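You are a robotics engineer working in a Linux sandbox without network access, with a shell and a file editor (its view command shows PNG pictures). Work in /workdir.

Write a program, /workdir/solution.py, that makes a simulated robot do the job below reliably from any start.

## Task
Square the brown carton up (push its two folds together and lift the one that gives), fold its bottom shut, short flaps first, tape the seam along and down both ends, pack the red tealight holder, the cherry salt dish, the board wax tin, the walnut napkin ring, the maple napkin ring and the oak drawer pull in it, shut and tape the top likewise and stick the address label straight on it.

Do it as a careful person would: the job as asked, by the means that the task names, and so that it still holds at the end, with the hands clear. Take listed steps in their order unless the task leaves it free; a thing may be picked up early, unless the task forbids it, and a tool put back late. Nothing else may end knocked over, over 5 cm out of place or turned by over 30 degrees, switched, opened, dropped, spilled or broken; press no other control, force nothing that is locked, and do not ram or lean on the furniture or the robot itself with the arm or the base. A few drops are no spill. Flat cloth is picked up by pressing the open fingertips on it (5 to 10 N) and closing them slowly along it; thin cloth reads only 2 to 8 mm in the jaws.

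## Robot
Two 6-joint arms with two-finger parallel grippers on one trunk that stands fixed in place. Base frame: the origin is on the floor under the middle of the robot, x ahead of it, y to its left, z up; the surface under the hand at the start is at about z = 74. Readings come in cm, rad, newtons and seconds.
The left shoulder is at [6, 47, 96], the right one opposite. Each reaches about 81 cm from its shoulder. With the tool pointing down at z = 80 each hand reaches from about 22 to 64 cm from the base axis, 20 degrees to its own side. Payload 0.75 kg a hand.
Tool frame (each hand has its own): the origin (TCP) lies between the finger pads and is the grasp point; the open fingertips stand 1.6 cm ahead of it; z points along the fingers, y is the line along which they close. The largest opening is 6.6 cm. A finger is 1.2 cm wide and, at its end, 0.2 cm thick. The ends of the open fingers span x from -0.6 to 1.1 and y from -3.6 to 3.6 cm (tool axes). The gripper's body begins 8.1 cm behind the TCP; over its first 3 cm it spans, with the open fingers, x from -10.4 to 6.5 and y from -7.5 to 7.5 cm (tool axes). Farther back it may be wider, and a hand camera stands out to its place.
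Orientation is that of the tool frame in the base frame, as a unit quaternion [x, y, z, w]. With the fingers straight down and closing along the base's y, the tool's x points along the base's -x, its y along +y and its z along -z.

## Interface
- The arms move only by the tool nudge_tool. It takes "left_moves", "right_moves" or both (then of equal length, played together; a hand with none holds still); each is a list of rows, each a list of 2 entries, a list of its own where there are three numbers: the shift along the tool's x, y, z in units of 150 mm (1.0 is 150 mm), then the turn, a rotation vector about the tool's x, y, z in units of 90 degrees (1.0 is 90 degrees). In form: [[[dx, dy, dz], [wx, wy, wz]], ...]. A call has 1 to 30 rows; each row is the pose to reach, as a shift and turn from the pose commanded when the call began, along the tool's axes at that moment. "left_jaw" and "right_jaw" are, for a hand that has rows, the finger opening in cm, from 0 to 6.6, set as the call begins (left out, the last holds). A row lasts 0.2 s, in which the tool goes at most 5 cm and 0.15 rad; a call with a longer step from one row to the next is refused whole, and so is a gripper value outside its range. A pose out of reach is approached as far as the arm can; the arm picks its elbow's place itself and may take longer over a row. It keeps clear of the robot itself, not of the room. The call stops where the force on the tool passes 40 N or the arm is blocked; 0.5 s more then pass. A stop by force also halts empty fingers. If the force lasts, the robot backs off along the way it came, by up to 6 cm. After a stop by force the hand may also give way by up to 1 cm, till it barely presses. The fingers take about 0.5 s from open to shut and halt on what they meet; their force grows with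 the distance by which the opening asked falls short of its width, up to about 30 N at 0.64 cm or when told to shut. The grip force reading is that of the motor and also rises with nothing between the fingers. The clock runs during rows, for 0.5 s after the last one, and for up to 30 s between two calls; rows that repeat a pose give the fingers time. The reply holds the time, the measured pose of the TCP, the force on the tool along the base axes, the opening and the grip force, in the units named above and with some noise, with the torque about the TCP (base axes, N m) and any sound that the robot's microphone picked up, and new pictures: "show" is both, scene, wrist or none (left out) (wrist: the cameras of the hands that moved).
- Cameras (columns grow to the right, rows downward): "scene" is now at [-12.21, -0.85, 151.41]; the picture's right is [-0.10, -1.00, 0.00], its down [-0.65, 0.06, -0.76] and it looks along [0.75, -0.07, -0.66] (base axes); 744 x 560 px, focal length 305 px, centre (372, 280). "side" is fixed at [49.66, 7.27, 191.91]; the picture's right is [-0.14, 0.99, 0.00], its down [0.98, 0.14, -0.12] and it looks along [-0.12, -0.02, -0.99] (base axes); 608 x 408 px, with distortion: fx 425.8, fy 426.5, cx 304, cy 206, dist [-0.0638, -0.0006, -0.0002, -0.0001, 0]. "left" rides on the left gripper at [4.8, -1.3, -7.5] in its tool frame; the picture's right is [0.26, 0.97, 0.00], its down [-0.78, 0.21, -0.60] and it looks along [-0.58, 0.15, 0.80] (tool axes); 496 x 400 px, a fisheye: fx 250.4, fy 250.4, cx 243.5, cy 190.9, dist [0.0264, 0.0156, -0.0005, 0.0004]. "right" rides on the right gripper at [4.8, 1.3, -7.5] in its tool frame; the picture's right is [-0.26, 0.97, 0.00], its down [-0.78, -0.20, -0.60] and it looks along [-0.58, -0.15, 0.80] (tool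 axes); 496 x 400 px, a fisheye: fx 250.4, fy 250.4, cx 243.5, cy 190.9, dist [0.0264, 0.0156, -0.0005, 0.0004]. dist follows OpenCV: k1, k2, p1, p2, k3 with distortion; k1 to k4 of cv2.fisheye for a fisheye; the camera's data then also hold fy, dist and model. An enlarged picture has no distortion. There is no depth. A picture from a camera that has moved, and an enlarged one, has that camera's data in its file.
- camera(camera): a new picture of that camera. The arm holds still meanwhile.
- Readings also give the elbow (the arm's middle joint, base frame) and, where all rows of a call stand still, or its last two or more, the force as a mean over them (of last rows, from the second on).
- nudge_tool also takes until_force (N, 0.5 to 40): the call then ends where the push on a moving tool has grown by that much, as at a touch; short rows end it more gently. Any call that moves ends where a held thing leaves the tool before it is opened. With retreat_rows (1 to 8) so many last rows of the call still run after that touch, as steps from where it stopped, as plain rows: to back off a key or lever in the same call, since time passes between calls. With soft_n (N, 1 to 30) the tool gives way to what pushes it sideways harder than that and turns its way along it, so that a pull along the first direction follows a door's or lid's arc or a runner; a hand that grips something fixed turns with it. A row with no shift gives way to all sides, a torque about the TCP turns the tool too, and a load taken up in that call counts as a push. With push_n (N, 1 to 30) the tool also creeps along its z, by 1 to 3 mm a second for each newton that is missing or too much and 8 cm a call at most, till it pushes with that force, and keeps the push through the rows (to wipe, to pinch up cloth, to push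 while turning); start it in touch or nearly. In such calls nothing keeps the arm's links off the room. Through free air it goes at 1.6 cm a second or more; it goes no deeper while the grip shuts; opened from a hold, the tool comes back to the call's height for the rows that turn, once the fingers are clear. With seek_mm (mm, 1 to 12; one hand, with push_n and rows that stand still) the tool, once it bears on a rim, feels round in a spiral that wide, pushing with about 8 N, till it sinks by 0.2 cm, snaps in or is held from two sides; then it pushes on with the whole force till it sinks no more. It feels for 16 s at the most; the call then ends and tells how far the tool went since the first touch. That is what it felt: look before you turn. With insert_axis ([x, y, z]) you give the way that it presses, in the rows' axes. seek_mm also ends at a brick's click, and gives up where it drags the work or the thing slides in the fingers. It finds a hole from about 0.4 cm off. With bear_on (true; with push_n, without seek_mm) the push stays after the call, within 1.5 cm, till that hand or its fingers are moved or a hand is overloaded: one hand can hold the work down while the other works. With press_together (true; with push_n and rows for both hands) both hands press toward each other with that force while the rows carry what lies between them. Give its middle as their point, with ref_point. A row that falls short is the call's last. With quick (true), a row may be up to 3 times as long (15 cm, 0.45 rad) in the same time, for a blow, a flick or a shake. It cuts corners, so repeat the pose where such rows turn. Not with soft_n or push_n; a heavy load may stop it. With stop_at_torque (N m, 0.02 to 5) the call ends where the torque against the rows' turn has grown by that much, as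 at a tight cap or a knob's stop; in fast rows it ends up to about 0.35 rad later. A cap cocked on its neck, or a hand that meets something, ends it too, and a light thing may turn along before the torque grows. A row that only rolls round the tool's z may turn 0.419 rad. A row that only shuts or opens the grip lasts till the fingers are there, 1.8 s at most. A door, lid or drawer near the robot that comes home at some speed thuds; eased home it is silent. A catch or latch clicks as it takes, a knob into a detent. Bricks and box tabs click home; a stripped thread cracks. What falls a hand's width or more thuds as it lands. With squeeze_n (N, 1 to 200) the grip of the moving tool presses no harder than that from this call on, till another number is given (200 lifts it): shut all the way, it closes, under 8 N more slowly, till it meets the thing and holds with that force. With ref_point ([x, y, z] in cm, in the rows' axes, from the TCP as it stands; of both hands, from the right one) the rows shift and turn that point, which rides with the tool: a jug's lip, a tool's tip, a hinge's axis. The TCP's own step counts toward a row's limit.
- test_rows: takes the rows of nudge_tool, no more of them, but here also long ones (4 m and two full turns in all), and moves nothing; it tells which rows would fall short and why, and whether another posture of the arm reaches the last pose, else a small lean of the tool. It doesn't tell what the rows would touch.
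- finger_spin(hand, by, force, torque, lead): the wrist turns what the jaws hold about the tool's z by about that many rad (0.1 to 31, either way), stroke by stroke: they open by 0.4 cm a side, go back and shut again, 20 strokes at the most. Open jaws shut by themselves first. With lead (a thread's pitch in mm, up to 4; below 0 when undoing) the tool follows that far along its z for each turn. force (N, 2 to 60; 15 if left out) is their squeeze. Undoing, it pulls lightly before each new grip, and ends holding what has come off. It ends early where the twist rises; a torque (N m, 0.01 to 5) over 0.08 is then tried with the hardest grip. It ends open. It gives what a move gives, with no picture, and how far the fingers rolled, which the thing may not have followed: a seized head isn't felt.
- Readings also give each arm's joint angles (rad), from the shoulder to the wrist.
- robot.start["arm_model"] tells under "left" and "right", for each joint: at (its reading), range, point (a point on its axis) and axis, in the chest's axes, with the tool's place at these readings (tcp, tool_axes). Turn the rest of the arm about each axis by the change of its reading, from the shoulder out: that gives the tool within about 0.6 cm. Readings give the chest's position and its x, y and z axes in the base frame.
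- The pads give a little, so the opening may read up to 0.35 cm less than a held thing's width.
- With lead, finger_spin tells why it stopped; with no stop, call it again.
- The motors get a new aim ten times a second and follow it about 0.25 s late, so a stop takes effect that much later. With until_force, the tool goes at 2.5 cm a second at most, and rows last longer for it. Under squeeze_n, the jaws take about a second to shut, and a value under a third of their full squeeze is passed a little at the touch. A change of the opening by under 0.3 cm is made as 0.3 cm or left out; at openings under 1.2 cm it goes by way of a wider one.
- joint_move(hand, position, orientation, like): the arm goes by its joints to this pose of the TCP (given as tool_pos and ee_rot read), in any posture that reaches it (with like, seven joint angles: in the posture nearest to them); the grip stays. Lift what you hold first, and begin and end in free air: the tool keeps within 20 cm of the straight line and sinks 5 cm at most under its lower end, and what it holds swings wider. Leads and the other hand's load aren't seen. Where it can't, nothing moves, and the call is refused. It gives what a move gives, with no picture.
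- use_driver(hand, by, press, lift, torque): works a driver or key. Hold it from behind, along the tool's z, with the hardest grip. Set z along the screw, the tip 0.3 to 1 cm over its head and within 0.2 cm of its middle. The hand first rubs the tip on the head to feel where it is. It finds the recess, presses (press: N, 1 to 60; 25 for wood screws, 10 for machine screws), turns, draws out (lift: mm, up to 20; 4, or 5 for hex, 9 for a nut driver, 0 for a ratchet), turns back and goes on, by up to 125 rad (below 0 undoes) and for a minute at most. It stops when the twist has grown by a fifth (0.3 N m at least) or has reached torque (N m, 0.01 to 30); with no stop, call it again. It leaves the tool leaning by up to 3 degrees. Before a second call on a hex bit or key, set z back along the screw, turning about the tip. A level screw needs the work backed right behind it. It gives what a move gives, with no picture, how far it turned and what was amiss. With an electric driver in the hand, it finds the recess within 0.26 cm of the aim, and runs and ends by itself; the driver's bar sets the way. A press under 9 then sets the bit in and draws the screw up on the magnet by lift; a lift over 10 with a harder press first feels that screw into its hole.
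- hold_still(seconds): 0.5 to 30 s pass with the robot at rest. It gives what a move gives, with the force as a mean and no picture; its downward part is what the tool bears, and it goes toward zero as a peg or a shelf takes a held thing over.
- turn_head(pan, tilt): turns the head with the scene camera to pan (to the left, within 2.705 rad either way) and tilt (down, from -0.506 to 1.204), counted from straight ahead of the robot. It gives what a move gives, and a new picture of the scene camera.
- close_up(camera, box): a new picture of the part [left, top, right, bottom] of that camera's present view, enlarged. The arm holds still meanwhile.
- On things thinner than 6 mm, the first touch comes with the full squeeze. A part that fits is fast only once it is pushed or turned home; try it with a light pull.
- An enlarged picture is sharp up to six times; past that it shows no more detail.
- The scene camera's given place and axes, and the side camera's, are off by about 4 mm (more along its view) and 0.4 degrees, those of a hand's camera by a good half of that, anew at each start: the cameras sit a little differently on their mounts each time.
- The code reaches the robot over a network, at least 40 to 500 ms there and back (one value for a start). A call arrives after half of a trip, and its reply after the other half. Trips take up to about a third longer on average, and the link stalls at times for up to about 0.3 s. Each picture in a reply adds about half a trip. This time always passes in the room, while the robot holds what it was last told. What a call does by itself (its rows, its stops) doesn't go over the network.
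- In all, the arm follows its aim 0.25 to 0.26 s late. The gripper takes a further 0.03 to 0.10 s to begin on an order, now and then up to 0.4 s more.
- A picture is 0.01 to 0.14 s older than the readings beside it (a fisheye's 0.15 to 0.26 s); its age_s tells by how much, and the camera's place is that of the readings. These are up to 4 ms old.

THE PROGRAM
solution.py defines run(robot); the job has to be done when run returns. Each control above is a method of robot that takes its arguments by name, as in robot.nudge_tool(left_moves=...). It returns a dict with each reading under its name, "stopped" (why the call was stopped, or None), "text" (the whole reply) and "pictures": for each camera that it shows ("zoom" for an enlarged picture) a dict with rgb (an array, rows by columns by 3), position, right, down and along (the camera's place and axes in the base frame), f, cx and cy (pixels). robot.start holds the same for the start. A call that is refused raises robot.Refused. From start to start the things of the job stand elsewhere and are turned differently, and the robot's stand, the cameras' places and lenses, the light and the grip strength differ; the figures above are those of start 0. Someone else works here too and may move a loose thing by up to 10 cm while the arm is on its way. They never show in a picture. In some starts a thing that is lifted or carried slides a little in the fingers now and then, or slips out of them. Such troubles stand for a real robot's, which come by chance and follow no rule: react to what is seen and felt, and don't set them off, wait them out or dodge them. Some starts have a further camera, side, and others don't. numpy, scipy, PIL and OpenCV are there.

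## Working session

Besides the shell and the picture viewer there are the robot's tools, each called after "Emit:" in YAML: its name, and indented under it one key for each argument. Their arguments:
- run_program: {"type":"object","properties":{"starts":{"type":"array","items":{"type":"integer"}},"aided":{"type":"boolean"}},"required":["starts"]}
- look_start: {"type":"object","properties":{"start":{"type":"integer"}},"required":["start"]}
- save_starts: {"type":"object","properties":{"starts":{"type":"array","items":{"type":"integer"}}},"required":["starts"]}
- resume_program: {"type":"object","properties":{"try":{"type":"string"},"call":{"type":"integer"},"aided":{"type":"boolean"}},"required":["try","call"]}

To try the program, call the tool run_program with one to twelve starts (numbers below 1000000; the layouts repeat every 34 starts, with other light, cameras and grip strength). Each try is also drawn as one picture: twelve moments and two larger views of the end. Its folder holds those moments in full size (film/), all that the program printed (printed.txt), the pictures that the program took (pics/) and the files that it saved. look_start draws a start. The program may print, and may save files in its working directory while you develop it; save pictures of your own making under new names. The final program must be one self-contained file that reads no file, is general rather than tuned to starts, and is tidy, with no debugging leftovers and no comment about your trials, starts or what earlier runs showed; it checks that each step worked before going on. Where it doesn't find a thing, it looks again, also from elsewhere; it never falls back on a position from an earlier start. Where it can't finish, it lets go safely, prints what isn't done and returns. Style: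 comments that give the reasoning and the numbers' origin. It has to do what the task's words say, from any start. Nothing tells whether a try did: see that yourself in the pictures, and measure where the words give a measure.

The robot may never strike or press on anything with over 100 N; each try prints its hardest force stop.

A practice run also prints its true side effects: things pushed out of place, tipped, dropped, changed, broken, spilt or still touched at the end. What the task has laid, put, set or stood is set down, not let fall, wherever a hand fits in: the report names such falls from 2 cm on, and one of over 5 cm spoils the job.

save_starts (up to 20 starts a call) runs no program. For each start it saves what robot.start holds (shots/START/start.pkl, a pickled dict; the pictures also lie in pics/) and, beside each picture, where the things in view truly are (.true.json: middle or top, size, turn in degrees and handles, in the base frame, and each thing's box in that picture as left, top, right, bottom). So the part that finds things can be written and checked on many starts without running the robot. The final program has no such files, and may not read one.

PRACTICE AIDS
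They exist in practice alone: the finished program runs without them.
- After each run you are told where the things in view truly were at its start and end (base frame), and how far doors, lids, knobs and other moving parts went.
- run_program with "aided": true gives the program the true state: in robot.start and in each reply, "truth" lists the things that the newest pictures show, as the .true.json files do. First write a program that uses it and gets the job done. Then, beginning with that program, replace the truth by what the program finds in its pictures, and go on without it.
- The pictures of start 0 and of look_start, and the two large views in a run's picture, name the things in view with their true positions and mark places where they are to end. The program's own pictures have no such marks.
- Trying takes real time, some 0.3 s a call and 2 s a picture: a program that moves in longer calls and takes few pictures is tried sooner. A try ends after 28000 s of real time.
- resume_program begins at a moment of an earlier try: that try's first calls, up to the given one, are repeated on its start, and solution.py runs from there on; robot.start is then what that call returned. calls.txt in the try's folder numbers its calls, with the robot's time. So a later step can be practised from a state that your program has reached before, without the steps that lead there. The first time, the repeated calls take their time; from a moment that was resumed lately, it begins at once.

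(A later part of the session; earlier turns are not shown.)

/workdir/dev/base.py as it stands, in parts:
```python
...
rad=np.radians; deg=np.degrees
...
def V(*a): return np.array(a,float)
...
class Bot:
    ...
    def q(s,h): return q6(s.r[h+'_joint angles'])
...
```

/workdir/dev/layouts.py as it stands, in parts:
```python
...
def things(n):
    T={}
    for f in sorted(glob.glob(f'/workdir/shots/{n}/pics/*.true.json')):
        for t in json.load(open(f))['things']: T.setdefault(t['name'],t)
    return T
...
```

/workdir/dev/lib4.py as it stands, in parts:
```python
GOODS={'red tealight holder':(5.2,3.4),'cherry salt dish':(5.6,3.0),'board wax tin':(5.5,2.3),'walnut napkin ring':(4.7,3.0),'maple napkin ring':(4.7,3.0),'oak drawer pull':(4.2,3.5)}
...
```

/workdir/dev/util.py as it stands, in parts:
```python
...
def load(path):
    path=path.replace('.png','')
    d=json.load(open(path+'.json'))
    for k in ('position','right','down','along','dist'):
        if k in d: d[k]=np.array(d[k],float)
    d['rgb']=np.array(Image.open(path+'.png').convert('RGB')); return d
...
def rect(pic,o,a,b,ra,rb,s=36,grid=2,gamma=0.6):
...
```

View /tmp/m.png

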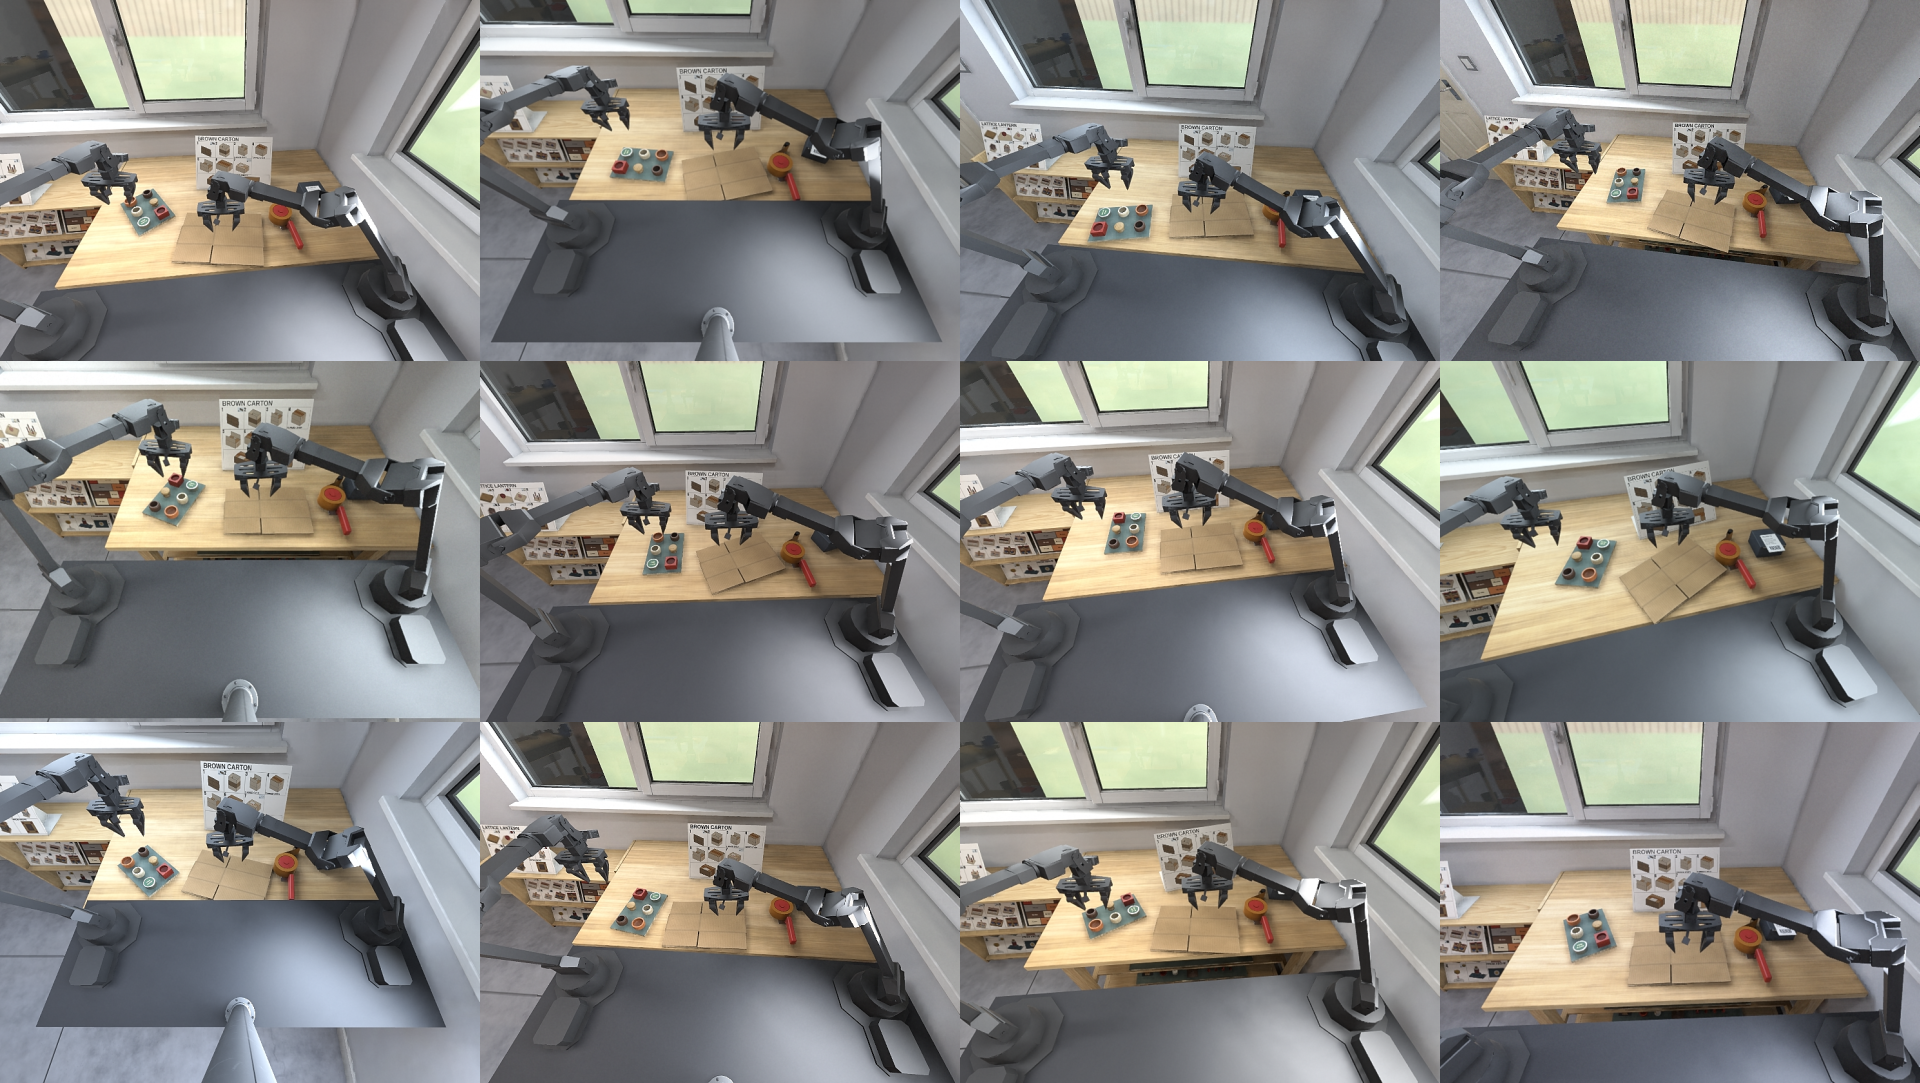

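```bash
cd /workdir/dev; cat e5.py e7.py lib2.py e20.py e21.py e22.py; cat layouts.py plotlay.py | head -60
```

```text
def square(b):
    lw=lambda: b.seen['brown carton left wall']['now']
    for hc in (0.2,0.0,0.35,0.1):
        A,B,C,u,v=flat(b)
        def RLf(t): return frame_zx(-Z*np.cos(t)+u*np.sin(t),-u)
        def RRf(t): return frame_zx(-Z*np.cos(t)-u*np.sin(t),u)
        RL=RLf(rad(31)); RR=RRf(rad(38))
        b.move(left=[tip(A-2*u+6*Z,RL),tip(A-2*u+2*Z,RL)],right=[tip(C+2*u+6*Z,RR),tip(C+2*u+2*Z,RR)],left_jaw=0,right_jaw=0); b.st()
        z0={}
        for h in SIDE:
            b.rel(h,-4*Z,until_force=8); b.st('down',h[0]); z0[h]=b.pose(h)[0][2]
        pl=tip(A-2*u,RL)[0]; pr=tip(C+2*u,RR)[0]; pl[2]=z0['left']+0.05; pr[2]=z0['right']+hc
        b.move(left=(pl,None),right=(pr,None))
        b.move(left=(pl+2.4*u,None),right=(pr-2.4*u,None),step=0.5); b.st('touch',tr='lw')
        cl=b.pose('left')[0]+RL@V(-0.5,0,1.6); cr=b.pose('right')[0]+RR@V(-0.5,0,1.6)
        dl=3.3*u-0.1*Z-1.2*v; dr=-3.9*u+0.7*Z-2.0*v
        b.move(left=tip(cl+dl,RL,x=-0.5),right=tip(cr+dr,RR,x=-0.5),step=0.5); b.st('  sq',tr='lw')
        dr=dr+2.3*Z-0.6*u
        b.move(right=tip(cr+dr+2.0*Z,RR,x=-0.5),step=0.5); b.st('  up',tr='lw')
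        if lw()>4: break
        b.move(left=(pl+1*u+0.3*Z,None),right=(pr-1*u+0.5*Z,None),step=1)
    Bh=cr-16*u-0.56*Z
    def arc(th): return Bh+16*(u*np.cos(rad(th))+Z*np.sin(rad(th)))
    for ths in [(10,15,20,30),(40,50,60,68),(75,82,88)]:
        L=[];Rr=[]
        for th in ths:
            s=np.interp(th,[7,20,40,70],[1,0.7,0.55,0.4]); sh=np.interp(th,[30,68],[0,14])*u
            L.append(tip(cl+dl*s+sh+np.interp(th,[20,30,50,75],[0,0.2,0.4,2.5])*Z+u*np.interp(th,[50,68,88],[0,0.7,0.2]),RLf(rad(np.interp(th,[45,80],[31,52]))),x=-0.5))
            Rr.append(tip(arc(th)+sh+dr*s*V(1,1,0)+Z*dr[2]*s*np.interp(th,[20,70,88],[1,0.3,0.1]),RRf(rad(np.interp(th,[30,70],[38,20]))),x=-0.5))
        b.move(left=L,right=Rr,step=1); b.st(f'  arc {th}',tr='lw')
    Bh=Bh+14*u
    b.shot('a0','scene',b.box)
    off=b.cmd['right'][0]+b.cmd['right'][1]@V(-0.5,0,1.6)-arc(th)
    b.move(right=tip(arc(92)+off*V(1,1,0),RRf(rad(15)),x=-0.5),step=1,hold=8,push_n=15,bear_on=True); b.st('  push',tr='lw')
    b.move(left=[(b.cmd['left'][0]-4*u+1*Z,None),(b.cmd['left'][0]-24*u+14*Z,DOWN)],step=2); b.st('  left away',tr='lw')
    b.shot('a1','scene',b.box)
    if lw()<60: return
    for ths in [(95,100,105,110),(115,120,125,130),(135,140,145)]:
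        b.move(right=[tip(arc(th)+off*V(1,1,0)*np.interp(th,[92,130],[1,0]),RRf(rad(15)),x=-0.5) for th in ths],step=0.7,push_n=12,bear_on=True); b.st(f'  arc {ths[-1]}',tr='lw')
        b.shot(f'a{ths[-1]}','scene',b.box)
    for ths in [(140,130,120,110),(100,90)]:
        b.move(right=[tip(arc(th)+1.5*Z,RRf(rad(15)),x=-0.5) for th in ths],step=1); b.st(f'  back {ths[-1]}',tr='lw')
    return u,v
def run(robot):
    b=Bot(robot)
    A,B,C,u,v=flat(b)
    b.box=boxat(robot.start['pictures']['scene'],B+8*Z+6*u,32)
    square(b)
    b.rel('right',3*u+5*Z,step=0.5); b.st('rel',tr='lw')
    b.take(b.rb.hold_still(seconds=20)); b.st('rel',tr='lw')
    b.shot('s','scene',b.box)
def box(b):
    c=b.seen['brown carton']; a=rad(c['yaw']); u=V(np.cos(a),np.sin(a),0); v=np.cross(Z,u)
    return V(*c['centre']),u,v
def run(robot):
    b=Bot(robot)
    sc=b.shot(None); c,u,v=box(b); bx=boxat(sc,V(36,2,88),30)
    b.move(right=(V(32,-27,105),None),left=(V(30,30,108),None))
    be=rad(30); t=rad(12)
    zt=(v*np.cos(be)+u*np.sin(be)); R0=frame(zt,Z); 
    cands=[]
    for s in (1,-1):
        R=rot(np.cross(Z,v),t)@frame(zt,s*Z); cands.append(R); 
    G=c+16.3*Z-10.3*v
    W=V(37,-3,74); psi=rad(-25); e=V(np.cos(psi),np.sin(psi),0)
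    M0=np.column_stack([u,v,Z]); M1=np.column_stack([e,-Z,np.cross(e,-Z)]); T=M1@M0.T
    G1=W+8.15*M1[:,2]+(13.05+10.3)*Z
    if 0: log([q for q in ik('left',G,R)],[q for q in ik('left',G1,T@rot(np.cross(Z,v),-t)@R)],R[:,0])
    R=cands[0]; R1=T@rot(np.cross(Z,v),-t)@R
    b.jaw('left',5,n=1)
    b.jmove('left',V(28,25,108),R); b.move(left=[(G-7*R[:,2]+12*Z,R),(G-7*R[:,2]+2*Z,R)]); b.st('pre','l',tr='bB bw')
    b.move(left=(G-7*R[:,2],R)); b.shot('t0','left')
    b.move(left=(G+0.3*Z,R),step=2); b.st('in','l',tr='bB bw')
    b.jaw('left',0,n=5); b.st('grip','l',tr='bB bw')
    b.shot('t1','scene',bx)
    b.move(left=(G+16*Z,R),step=1.5); b.st('lift','l',tr='bB bw')
    b.shot('t2','scene',bx)
    b.move(left=[(G1+10*Z,R1),(G1+4*Z,R1)],step=2,turn=0.1); b.st('turned','l',tr='bB bw')
    b.shot('t3','scene',bx)
    b.move(left=(G1-0.2*Z,R1),step=0.7); b.st('down','l',tr='all')
    b.jaw('left',4); b.st('open','l',tr='all')
    b.move(left=(G1-6*R1[:,2],R1))
    b.move(left=(G1-6*R1[:,2]+V(-5,20,2),R1))
    b.shot('t4','scene',bx); b.st('end','l',tr='all')
def upbox(b):
    b.shot(None)
    c=b.seen['brown carton']; a=rad(c['yaw']); e=V(np.cos(a),np.sin(a),0)
    w=V(*b.seen['brown carton back wall']['centre']); m=(V(*c['centre'])+w)/2
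    if e[0]<0: e=-e
    return V(m[0],m[1],m[2]+5.2),e,np.cross(Z,e)
def lean(x,tx,y,ty):
    """tool down, leaning (wrist) by tx toward x and ty toward y; tool x along x"""
    return frame_zx(-(Z+np.tan(rad(tx))*x+np.tan(rad(ty))*y),x)
T_B='lB rB bB fB bw'
def short_flaps(b,c,e,n,T=T_B):
    # inward, height, lean right, lean left
    path=[(-2.5,6.3,-10,15),(1.5,6.3,-3,15),(4.5,5.2,8,16),(6.2,3,13,18),(5.8,0,14,18),(4.5,-2,8,10),(2.5,-3.2,2,2),(1.2,-3.6,0,0)]
    def S(sg,i,h,lr,ll):
        R=lean(sg*-n,15,sg*e,lr if sg>0 else ll)
        return tip(c+sg*(e*(11-i)+2.5*n)+Z*(h-0.4),R)
    def both(P,**kw): b.move(left=[S(-1,*p) for p in P],right=[S(1,*p) for p in P],**kw)
    L0,R0=S(-1,*path[0]),S(1,*path[0])
    b.jmove('left',L0[0]+8*Z+8*n,L0[1]); b.jmove('right',V(38,-27,108),R0[1])
    b.move(left=(L0[0]+5*Z,L0[1]),right=(R0[0]-10*n+1*Z,R0[1]),left_jaw=0,right_jaw=0)
    both(path[:1]); b.st('pre',tr=T)
    for p in path[1:]:
        both([p],step=1); b.st(f'{p}',tr=T)
    b.take(b.rb.hold_still(seconds=4)); b.st('held',tr=T)
    both([(3,-1,3,5),(3,5,3,10),(3,9,-8,15)],step=1.5); b.st('free',tr=T)
    b.move(left=(b.cmd['left'][0]+5*Z+3*n,None),right=(b.cmd['right'][0]+3*Z-8*n,None))
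    b.move(left=(V(26,22,110),None),right=(V(36,-27,108),None))
def long_flaps(b,c,e,n,T=T_B):
    RR=lean(n,-30,e,0); RL=lean(-n,-30,e,-10)
    path=[(-2.8,6.6),(2,6.6),(5,5.2),(6.5,2.5),(6.3,-0.3)]
    def S(sg,R,i,h): return tip(c+sg*n*(8.2-i)+Z*h,R)
    def both(P,**kw): return b.move(left=[S(1,RL,*p) for p in P],right=[S(-1,RR,*p) for p in P],**kw)
    b.jmove('left',V(34,22,106),RL); b.jmove('right',V(34,-22,108),RR)
    both(path[:1],left_jaw=0,right_jaw=0); b.st('pre',tr=T)
    for p in path[1:]:
        r=both([p],step=1); b.st(f'{p}',tr=T)
        if r['stopped']: raise SystemExit
    b.take(b.rb.hold_still(seconds=5))
    both([(5,4),(3,8)],step=1.5); b.st('back',tr=T)
    b.move(left=(b.cmd['left'][0]+5*Z,None),right=(V(34,-22,108),None)); b.st('free',tr=T)
def hold(b,c,e,n,at=-7,T=T_B):
    RH=frame(-Z+0.35*e,n)
    b.jmove('left',tip(c+at*e+14*Z,RH)[0],RH)
    b.move(left=tip(c+at*e+8*Z,RH),left_jaw=6.6); b.st('above','l',tr=T)
    b.move(left=tip(c+at*e+0.0*Z,RH),step=1); b.st('hold','l',tr=T)
def carton_frame(b):
    """u: along front wall, v: axis bottom->top, w: front->back; m: middle"""
    S=b.seen; c=V(*S['brown carton']['centre'])
    return c
def run(robot):
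    cal27(); b=Bot(robot); b.restore(55,69); b.heard=[]; b.quiet=False
    def hands(m,psi,tilt,roll,gap):
        e=V(np.cos(rad(psi)),np.sin(rad(psi)),0); n=np.cross(Z,e); out=[]
        for s in (1,-1):
            R=rot(e,s*rad(tilt))@rot(n,-rad(roll))@frame_zx(-s*n,-Z)
            out.append(tip(m+s*n*(8.4+gap),R))
        return out
    def both(*P,F=0,say=True,**kw):
        H=[hands(*p) for p in P]; n=V(-np.sin(rad(P[-1][1])),np.cos(rad(P[-1][1])),0)
        b.move(left=[h[0] for h in H],right=[h[1] for h in H],press={'left':[(F*n,V(0,0,1.6))],'right':[(-F*n,V(0,0,1.6))]},**kw)
        if say: b.st(str(P[-1][2:]),tr='bw')
    b.shot(None); bx=boxat(b.sc,V(36,0,88),30)
    c,e,n=upb(b); psi=float(deg(np.arctan2(e[1],e[0]))); m=c-4*Z+2.5*e
    b.move(left=(b.cmd['left'][0]+10*Z+3*n,None),right=(b.cmd['right'][0]+10*Z,None))
    both((m+8*Z,psi,10,-90,3),turn=0.14)
    both((m,psi,0,-90,2),left_jaw=4.5,right_jaw=4.5)
    F=10; p2=-15; m2=V(34,-2,95)
    both((m,psi,0,-90,0),step=1); both((m,psi,0,-90,0),F=F,hold=1)
    both((m+3*Z,psi,0,-90,0),F=F,step=1)
    both((m2,p2,0,-90,0),F=F,step=2,turn=0.06)
    both((m2,p2,0,-45,0),F=F,turn=0.1); b.shot('g1','scene',bx)
    both((m2,p2,0,0,0),F=F,turn=0.1); b.shot('g2','scene',bx)
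    m3=V(34,-2,74+11.35+2.5)
    both((m3+2*Z,p2,0,0,0),F=F,step=2); both((m3-0.2*Z,p2,0,0,0),F=F,step=0.7)
    both((m3,p2,0,0,0)); both((m3,p2,0,0,2.5),step=1); b.shot('g3','scene',bx)
    e=V(np.cos(rad(p2)),np.sin(rad(p2)),0); m4=m3+4.5*e
    both((m4,p2,0,-90,2.5),turn=0.14)
    both((m4,p2,0,-90,0),step=1); both((m4,p2,0,-90,0),F=F,hold=1)
    m5=V(39,-3,94)
    both((m4+3*Z,p2,0,-90,0),F=F,step=1)
    both((m5,p2,0,-90,0),(m5,p2,0,0,0),F=F,step=2,turn=0.1); b.shot('g4','scene',bx)
    m6=V(39,-4,74.1+8.6); p3=-28
    both((m6+3*Z,p3,10,0,0),F=F,step=2,turn=0.06); both((m6-0.2*Z,p3,10,0,0),F=F,step=0.7); b.shot('g5','scene',bx)
    both((m6,p3,10,0,0)); both((m6,p3,10,0,3),step=1)
    both((m6+18*Z,p3,10,0,5))
    b.shot('g6','scene',bx); b.st('end',tr='all')
def run(robot):
    cal27(); b=Bot(robot); b.restore(58,99); b.heard=[]
    b.shot(None); b.shot('goods','scene',boxat(b.sc,V(42,44,76),16)); b.shot(None); b.bx=boxat(b.sc,V(36,1,82),20)
    c,e,n=upr(b); psi=azim(e); m=c-1.8*Z; log(c,psi)
    both(b,(m+10*Z,psi,10,0,3),(m,psi,10,0,3),(m,psi,10,0,0),step=2); both(b,(m,psi,10,0,0),F=10,hold=1)
    m2=V(36,1,m[2]); both(b,(m+1*Z,psi,10,0,0),(m2+1*Z,-30,10,0,0),(m2-0.1*Z,-30,10,0,0),F=10,step=1)
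    both(b,(m2,-30,10,0,0),(m2,-30,10,0,3),(m2+18*Z,-30,10,0,6),step=2); b.st('moved',tr='none')
    b.fake('brown carton',centre=list(V(36,1,79.2)-8.2*dirn(-30)[1]),yaw=150); b.shot(None); c,e,n=upr(b)
    open_long(b,c,e,n); b.move(right=b.arc('right',V(34,-27,105),DOWN)); b.shot('g0','scene',b.bx)
    for i,(k,se,sn) in enumerate([('cherry salt dish',-6,2.9),('red tealight holder',0,2.9),('board wax tin',6,2.9),('walnut napkin ring',-6,-2.9),('oak drawer pull',0,-2.9),('maple napkin ring',6,-2.9)]):
        pack_one(b,k,se,sn,f'g{i+1}')
    b.move(left=b.arc('left',V(34,27,105),DOWN)); b.shot('g7','scene',b.bx); b.st('end',tr='all')
def run(robot):
    cal27(); b=Bot(robot); b.restore(60,207); b.heard=[]
    c,e,n=upr(b); long_flaps(b,c,e,n,-47); b.shot('g2','scene',b.bx); b.st('end',tr='all')
import json,glob,numpy as np
def things(n):
    T={}
    for f in sorted(glob.glob(f'/workdir/shots/{n}/pics/*.true.json')):
        for t in json.load(open(f))['things']: T.setdefault(t['name'],t)
    return T
GOODS=['red tealight holder','cherry salt dish','board wax tin','walnut napkin ring','maple napkin ring','oak drawer pull']
if __name__=='__main__':
  for n in range(34):
    T=things(n); f=lambda k:(f"{T[k]['centre'][0]:.0f},{T[k]['centre'][1]:.0f}@{T[k]['yaw']:.0f}" if k in T else '-')
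    g=np.array([T[k]['centre'] for k in GOODS if k in T])
    print(n,'C',f('brown carton'),'gun',f('red tape gun'),'lab',f('address label'),'board',f('order board'),'goods x %.0f-%.0f y %.0f-%.0f'%(g[:,0].min(),g[:,0].max(),g[:,1].min(),g[:,1].max()) if len(g) else '',len(g))
import sys; sys.path.insert(0,'/workdir/dev')
from layouts import *
import cv2
S=7
im=np.full((100*S,160*S,3),255,np.uint8)
def P(x,y): return (int((80-y)*S),int((100-x)*S))
for v in range(0,100,10): cv2.line(im,P(v,80),P(v,-80),(225,225,225)); cv2.putText(im,str(v),P(v,79),0,.4,(0,0,0))
for v in range(-80,80,10): cv2.line(im,P(0,v),P(100,v),(225,225,225)); cv2.putText(im,str(v),P(1,v),0,.4,(0,0,0))
def rect(t,col):
    a=np.radians(t['yaw']); u=np.array([np.cos(a),np.sin(a)]); v=np.array([-u[1],u[0]]); c=np.array(t['centre'][:2]); s=t['size']
    cv2.polylines(im,[np.array([P(*(c+i*u*s[0]/2+j*v*s[1]/2)) for i,j in((1,1),(1,-1),(-1,-1),(-1,1))])],True,col,1,cv2.LINE_AA)
names=set()
for n in range(34):
    T=things(n); names|=set(T)
    for k in GOODS:
        if k in T: cv2.circle(im,P(*T[k]['centre'][:2]),int(2.6*S),(0,150,0),1,cv2.LINE_AA)
    for k,col in(('red tape gun',(0,0,255)),('address label',(255,0,0)),('order board',(150,200,200))):
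        if k in T: rect(T[k],col)
    if 'brown carton' in T: cv2.circle(im,P(*T['brown carton']['centre'][:2]),3,(0,80,160),-1)
cv2.imwrite('/tmp/m.png',im); print([n for n in names if 'carton' not in n])
```

```bash
cd /workdir; cut -c1-250 runs/027_start27/log.txt; cut -c1-220 runs/033_start27/log.txt
```

```text
[1]  | l p=36.6,32.4,77.5 e=-0.2,0.2,0.1 F=-2,1,1 w=0.0 | r p=37.3,-11.5,77.6 e=-0.2,0.1,0.4 F=-1,-2,2 w=0.0
  stopped: row 1 (left hand): TOUCH
[2] down | l p=36.7,32.4,75.5 e=0.0,0.0,0.0 F=-2,2,6 w=0.0
  stopped: row 1 (right hand): TOUCH
[3] down | r p=37.2,-11.5,75.2 e=0.0,0.0,0.0 F=-1,-2,4 w=0.0
[5] touch | l p=36.6,30.3,75.7 e=-0.2,0.5,0.1 F=-5,5,8 w=0.0 | r p=37.8,-9.6,75.4 e=0.3,-0.4,0.0 F=-3,-6,2 w=0.0 | C [37.1, 18.8, 74.2] yaw -89 tilt 0 lw=2
[6]   sq | l p=37.1,30.1,75.7 e=1.7,3.1,0.1 F=-6,24,17 w=0.0 | r p=39.4,-9.5,75.5 e=3.7,-3.8,-0.6 F=-1,-21,8 w=0.0 | C [37.4, 18.7, 74.2] yaw -90 tilt 0 lw=2
[7]   up | l p=37.2,30.0,75.7 e=1.8,3.1,0.1 F=-3,22,13 w=0.0 | r p=38.8,-9.1,78.2 e=3.1,-4.0,-2.1 F=-0,-18,-1 w=0.0 | C [37.6, 18.6, 74.2] yaw -89 tilt 0 lw=11
[8]   arc 30 | l p=37.1,30.1,75.7 e=1.2,1.9,-0.1 F=2,12,3 w=0.0 | r p=38.8,-7.1,83.2 e=2.3,-2.5,-1.2 F=-0,-12,2 w=0.0 | C [37.5, 18.6, 74.2] yaw -89 tilt 0 lw=30
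[9]   arc 68 | l p=37.4,16.6,76.7 e=1.0,2.1,-0.6 F=-3,10,2 w=0.0 | r p=38.1,-12.4,90.4 e=1.1,-1.0,-0.0 F=-1,-7,6 w=0.0 | C [37.7, 5.1, 74.2] yaw -92 tilt 0 lw=66
[10]   arc 88 | l p=37.4,15.8,77.7 e=1.0,0.7,0.0 F=1,4,1 w=0.0 | r p=37.7,-6.4,91.9 e=0.8,-0.4,0.6 F=-2,-5,5 w=0.0 | C [37.7, 3.4, 74.2] yaw -93 tilt 0 lw=94
[12]   push | l p=37.3,15.9,77.5 e=0.9,0.8,-0.1 F=2,4,-0 w=0.0 | r p=37.6,-3.9,91.5 e=0.7,0.8,0.3 F=1,-1,15 w=0.0 | C [37.5, 2.9, 74.2] yaw -93 tilt 0 lw=104
[13]   left away | l p=35.6,39.0,91.0 e=-0.4,-0.1,-0.6 F=-1,0,-3 w=0.0 | r p=37.6,-3.6,91.5 e=0.7,1.1,0.2 F=1,2,16 w=0.0 | C [37.5, 2.9, 74.2] yaw -93 tilt 0
[15]   arc 110 | l p=35.6,39.0,91.1 e=-0.3,-0.1,-0.5 F=-1,-0,-2 w=0.0 | r p=37.3,0.1,89.1 e=0.0,0.7,-1.2 F=-4,-3,3 w=0.0 | C [36.9, 1.3, 74.2] yaw -93 tilt 0
[17]   arc 130 | l p=35.7,39.0,91.2 e=-0.3,-0.1,-0.4 F=-0,-1,-2 w=0.0 | r p=38.8,4.2,86.8 e=1.3,1.0,-0.8 F=-6,-12,17 w=0.0 | C [38.4, 4.3, 74.2] yaw -92 tilt 0
[19]   arc 145 | l p=35.7,39.0,91.2 e=-0.2,-0.1,-0.4 F=1,-0,-3 w=0.0 | r p=39.3,6.4,86.4 e=1.8,0.4,2.0 F=-6,-12,20 w=0.0 | C [39.0, 6.8, 74.2] yaw -92 tilt 0
[21]   back 110 | l p=35.8,39.0,91.3 e=-0.2,-0.1,-0.4 F=1,0,-2 w=0.0 | r p=37.7,-1.3,90.2 e=0.0,0.3,-1.6 F=4,6,-0 w=0.0 | C [38.8, 7.2, 74.2] yaw -93 tilt 0
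[22]   back 90 | l p=35.8,39.0,91.3 e=-0.2,-0.1,-0.3 F=0,-0,-1 w=0.0 | r p=37.9,-6.8,91.4 e=0.1,0.3,-1.4 F=4,4,-0 w=0.0 | C [38.8, 7.2, 74.2] yaw -93 tilt 0
[23] rel | l p=35.8,39.0,91.3 e=-0.1,-0.1,-0.3 F=0,-0,-0 w=0.0 | r p=37.9,-9.6,96.5 e=0.1,0.5,-1.3 F=3,3,-0 w=0.0 | C [38.8, 7.2, 74.2] yaw -93 tilt 0
[24] rel | l p=35.9,39.0,91.5 e=-0.1,-0.1,-0.1 F=1,-1,0 w=0.0 | r p=37.7,-9.7,96.7 e=-0.1,0.3,-1.1 F=1,1,-0 w=0.0 | C [38.8, 7.2, 74.2] yaw -93 tilt 0
[5] pre | l p=22.8,11.8,93.6 e=0.1,0.0,-0.1 F=0,-1,1 w=4.97 | C [38.7, 7.4, 74.2] yaw -93 tilt 0 bB=0 bw=87
[8] in | l p=28.3,8.4,90.3 e=-0.1,0.5,-0.5 F=-1,2,3 w=4.97 | C [38.7, 7.4, 74.2] yaw -93 tilt 0 bB=0 bw=87
[9] grip | l p=28.5,7.9,91.2 e=0.1,-0.0,0.4 F=-1,2,7 w=0.34 | C [38.7, 7.4, 74.2] yaw -93 tilt 0 bB=-6 bw=88
[11] lift | l p=28.4,8.1,104.7 e=-0.0,0.1,-1.8 F=-0,0,-3 w=0.25 | C [33.3, 7.6, 86.0] yaw -93 tilt 17 bB=0 bw=89
[13] turned | l p=40.5,4.5,100.9 e=0.0,0.1,-0.4 F=1,-1,2 w=0.25 | C [34.0, -10.4, 91.8] yaw -23 tilt 90 bB=-2 bw=95
[15] down | l p=40.4,4.5,96.7 e=-0.0,0.2,-0.4 F=0,-0,2 w=0.25 | C [34.2, -10.4, 87.5] yaw -22 tilt 90 bB=-2 bw=95 fB=0 lB=-0 lw=85 rB=-0 rw=85
[16] open | l p=40.4,4.6,96.6 e=-0.0,0.2,-0.5 F=0,2,1 w=3.95 | C [34.8, -10.6, 87.1] yaw -22 tilt 90 bB=-1 bw=95 fB=0 lB=0 lw=85 rB=-0 rw=85
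[19] end | l p=32.8,25.5,104.0 e=0.1,-0.2,-0.6 F=2,-2,1 w=3.95 | C [33.2, -5.9, 87.1] yaw -29 tilt 90 bB=-2 bw=94 fB=0 lB=0 lw=86 rB=-0
```

```bash
cd /workdir; cat > /tmp/lay.py <<'E'
import sys,pickle; sys.path.insert(0,'/workdir/dev')
from util import *; from layouts import things,GOODS
S=3; ims=[]
for s in range(34):
    p=pickle.load(open(f'/workdir/shots/{s}/start.pkl','rb'))['pictures']['scene']; p={k:(np.array(v) if isinstance(v,list) else v) for k,v in p.items()}
    im=rect(p,V(0,0,74),-Y,-X,(-62,68),(-80,-14),s=S,grid=0,gamma=1).copy(); T=things(s)
    P=lambda q:(int((62-q[1])*S),int((80-q[0])*S))
    def poly(c,yaw,a0,a1,b0,b1,col):
        u=V(np.cos(rad(yaw)),np.sin(rad(yaw))); v=V(-u[1],u[0]); c=V(*c[:2])
        cv2.polylines(im,[np.array([P(c+a*u+b*v) for a,b in((a0,b0),(a1,b0),(a1,b1),(a0,b1))])],True,col,1,cv2.LINE_AA)
    t=T['brown carton']; poly(t['centre'],t['yaw'],-11.2,27.5,-13.1,13.1,(0,0,255))
    for k,col in(('red tape gun',(255,0,0)),('address label',(255,0,255))):
        if k in T: t=T[k]; poly(t['centre'],t['yaw'],-t['size'][0]/2,t['size'][0]/2,-t['size'][1]/2,t['size'][1]/2,col)
    for x in (20,30,40,50,60): cv2.line(im,P((x,3)),P((x,-3)),(0,160,0),1)
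    cv2.putText(im,str(s),(3,16),0,0.6,(255,255,0),2); ims.append(im)
ims.append(ims[0]*0)
Image.fromarray(np.vstack([np.hstack(ims[i:i+5]) for i in range(0,35,5)])).save('/tmp/m.png')
E
python3 /tmp/lay.py
```

```text
Traceback (most recent call last):
  File "/tmp/lay.py", line 11, in <module>
    t=T['brown carton']; poly(t['centre'],t['yaw'],-11.2,27.5,-13.1,13.1,(0,0,255))
      ~^^^^^^^^^^^^^^^^
KeyError: 'brown carton'
```

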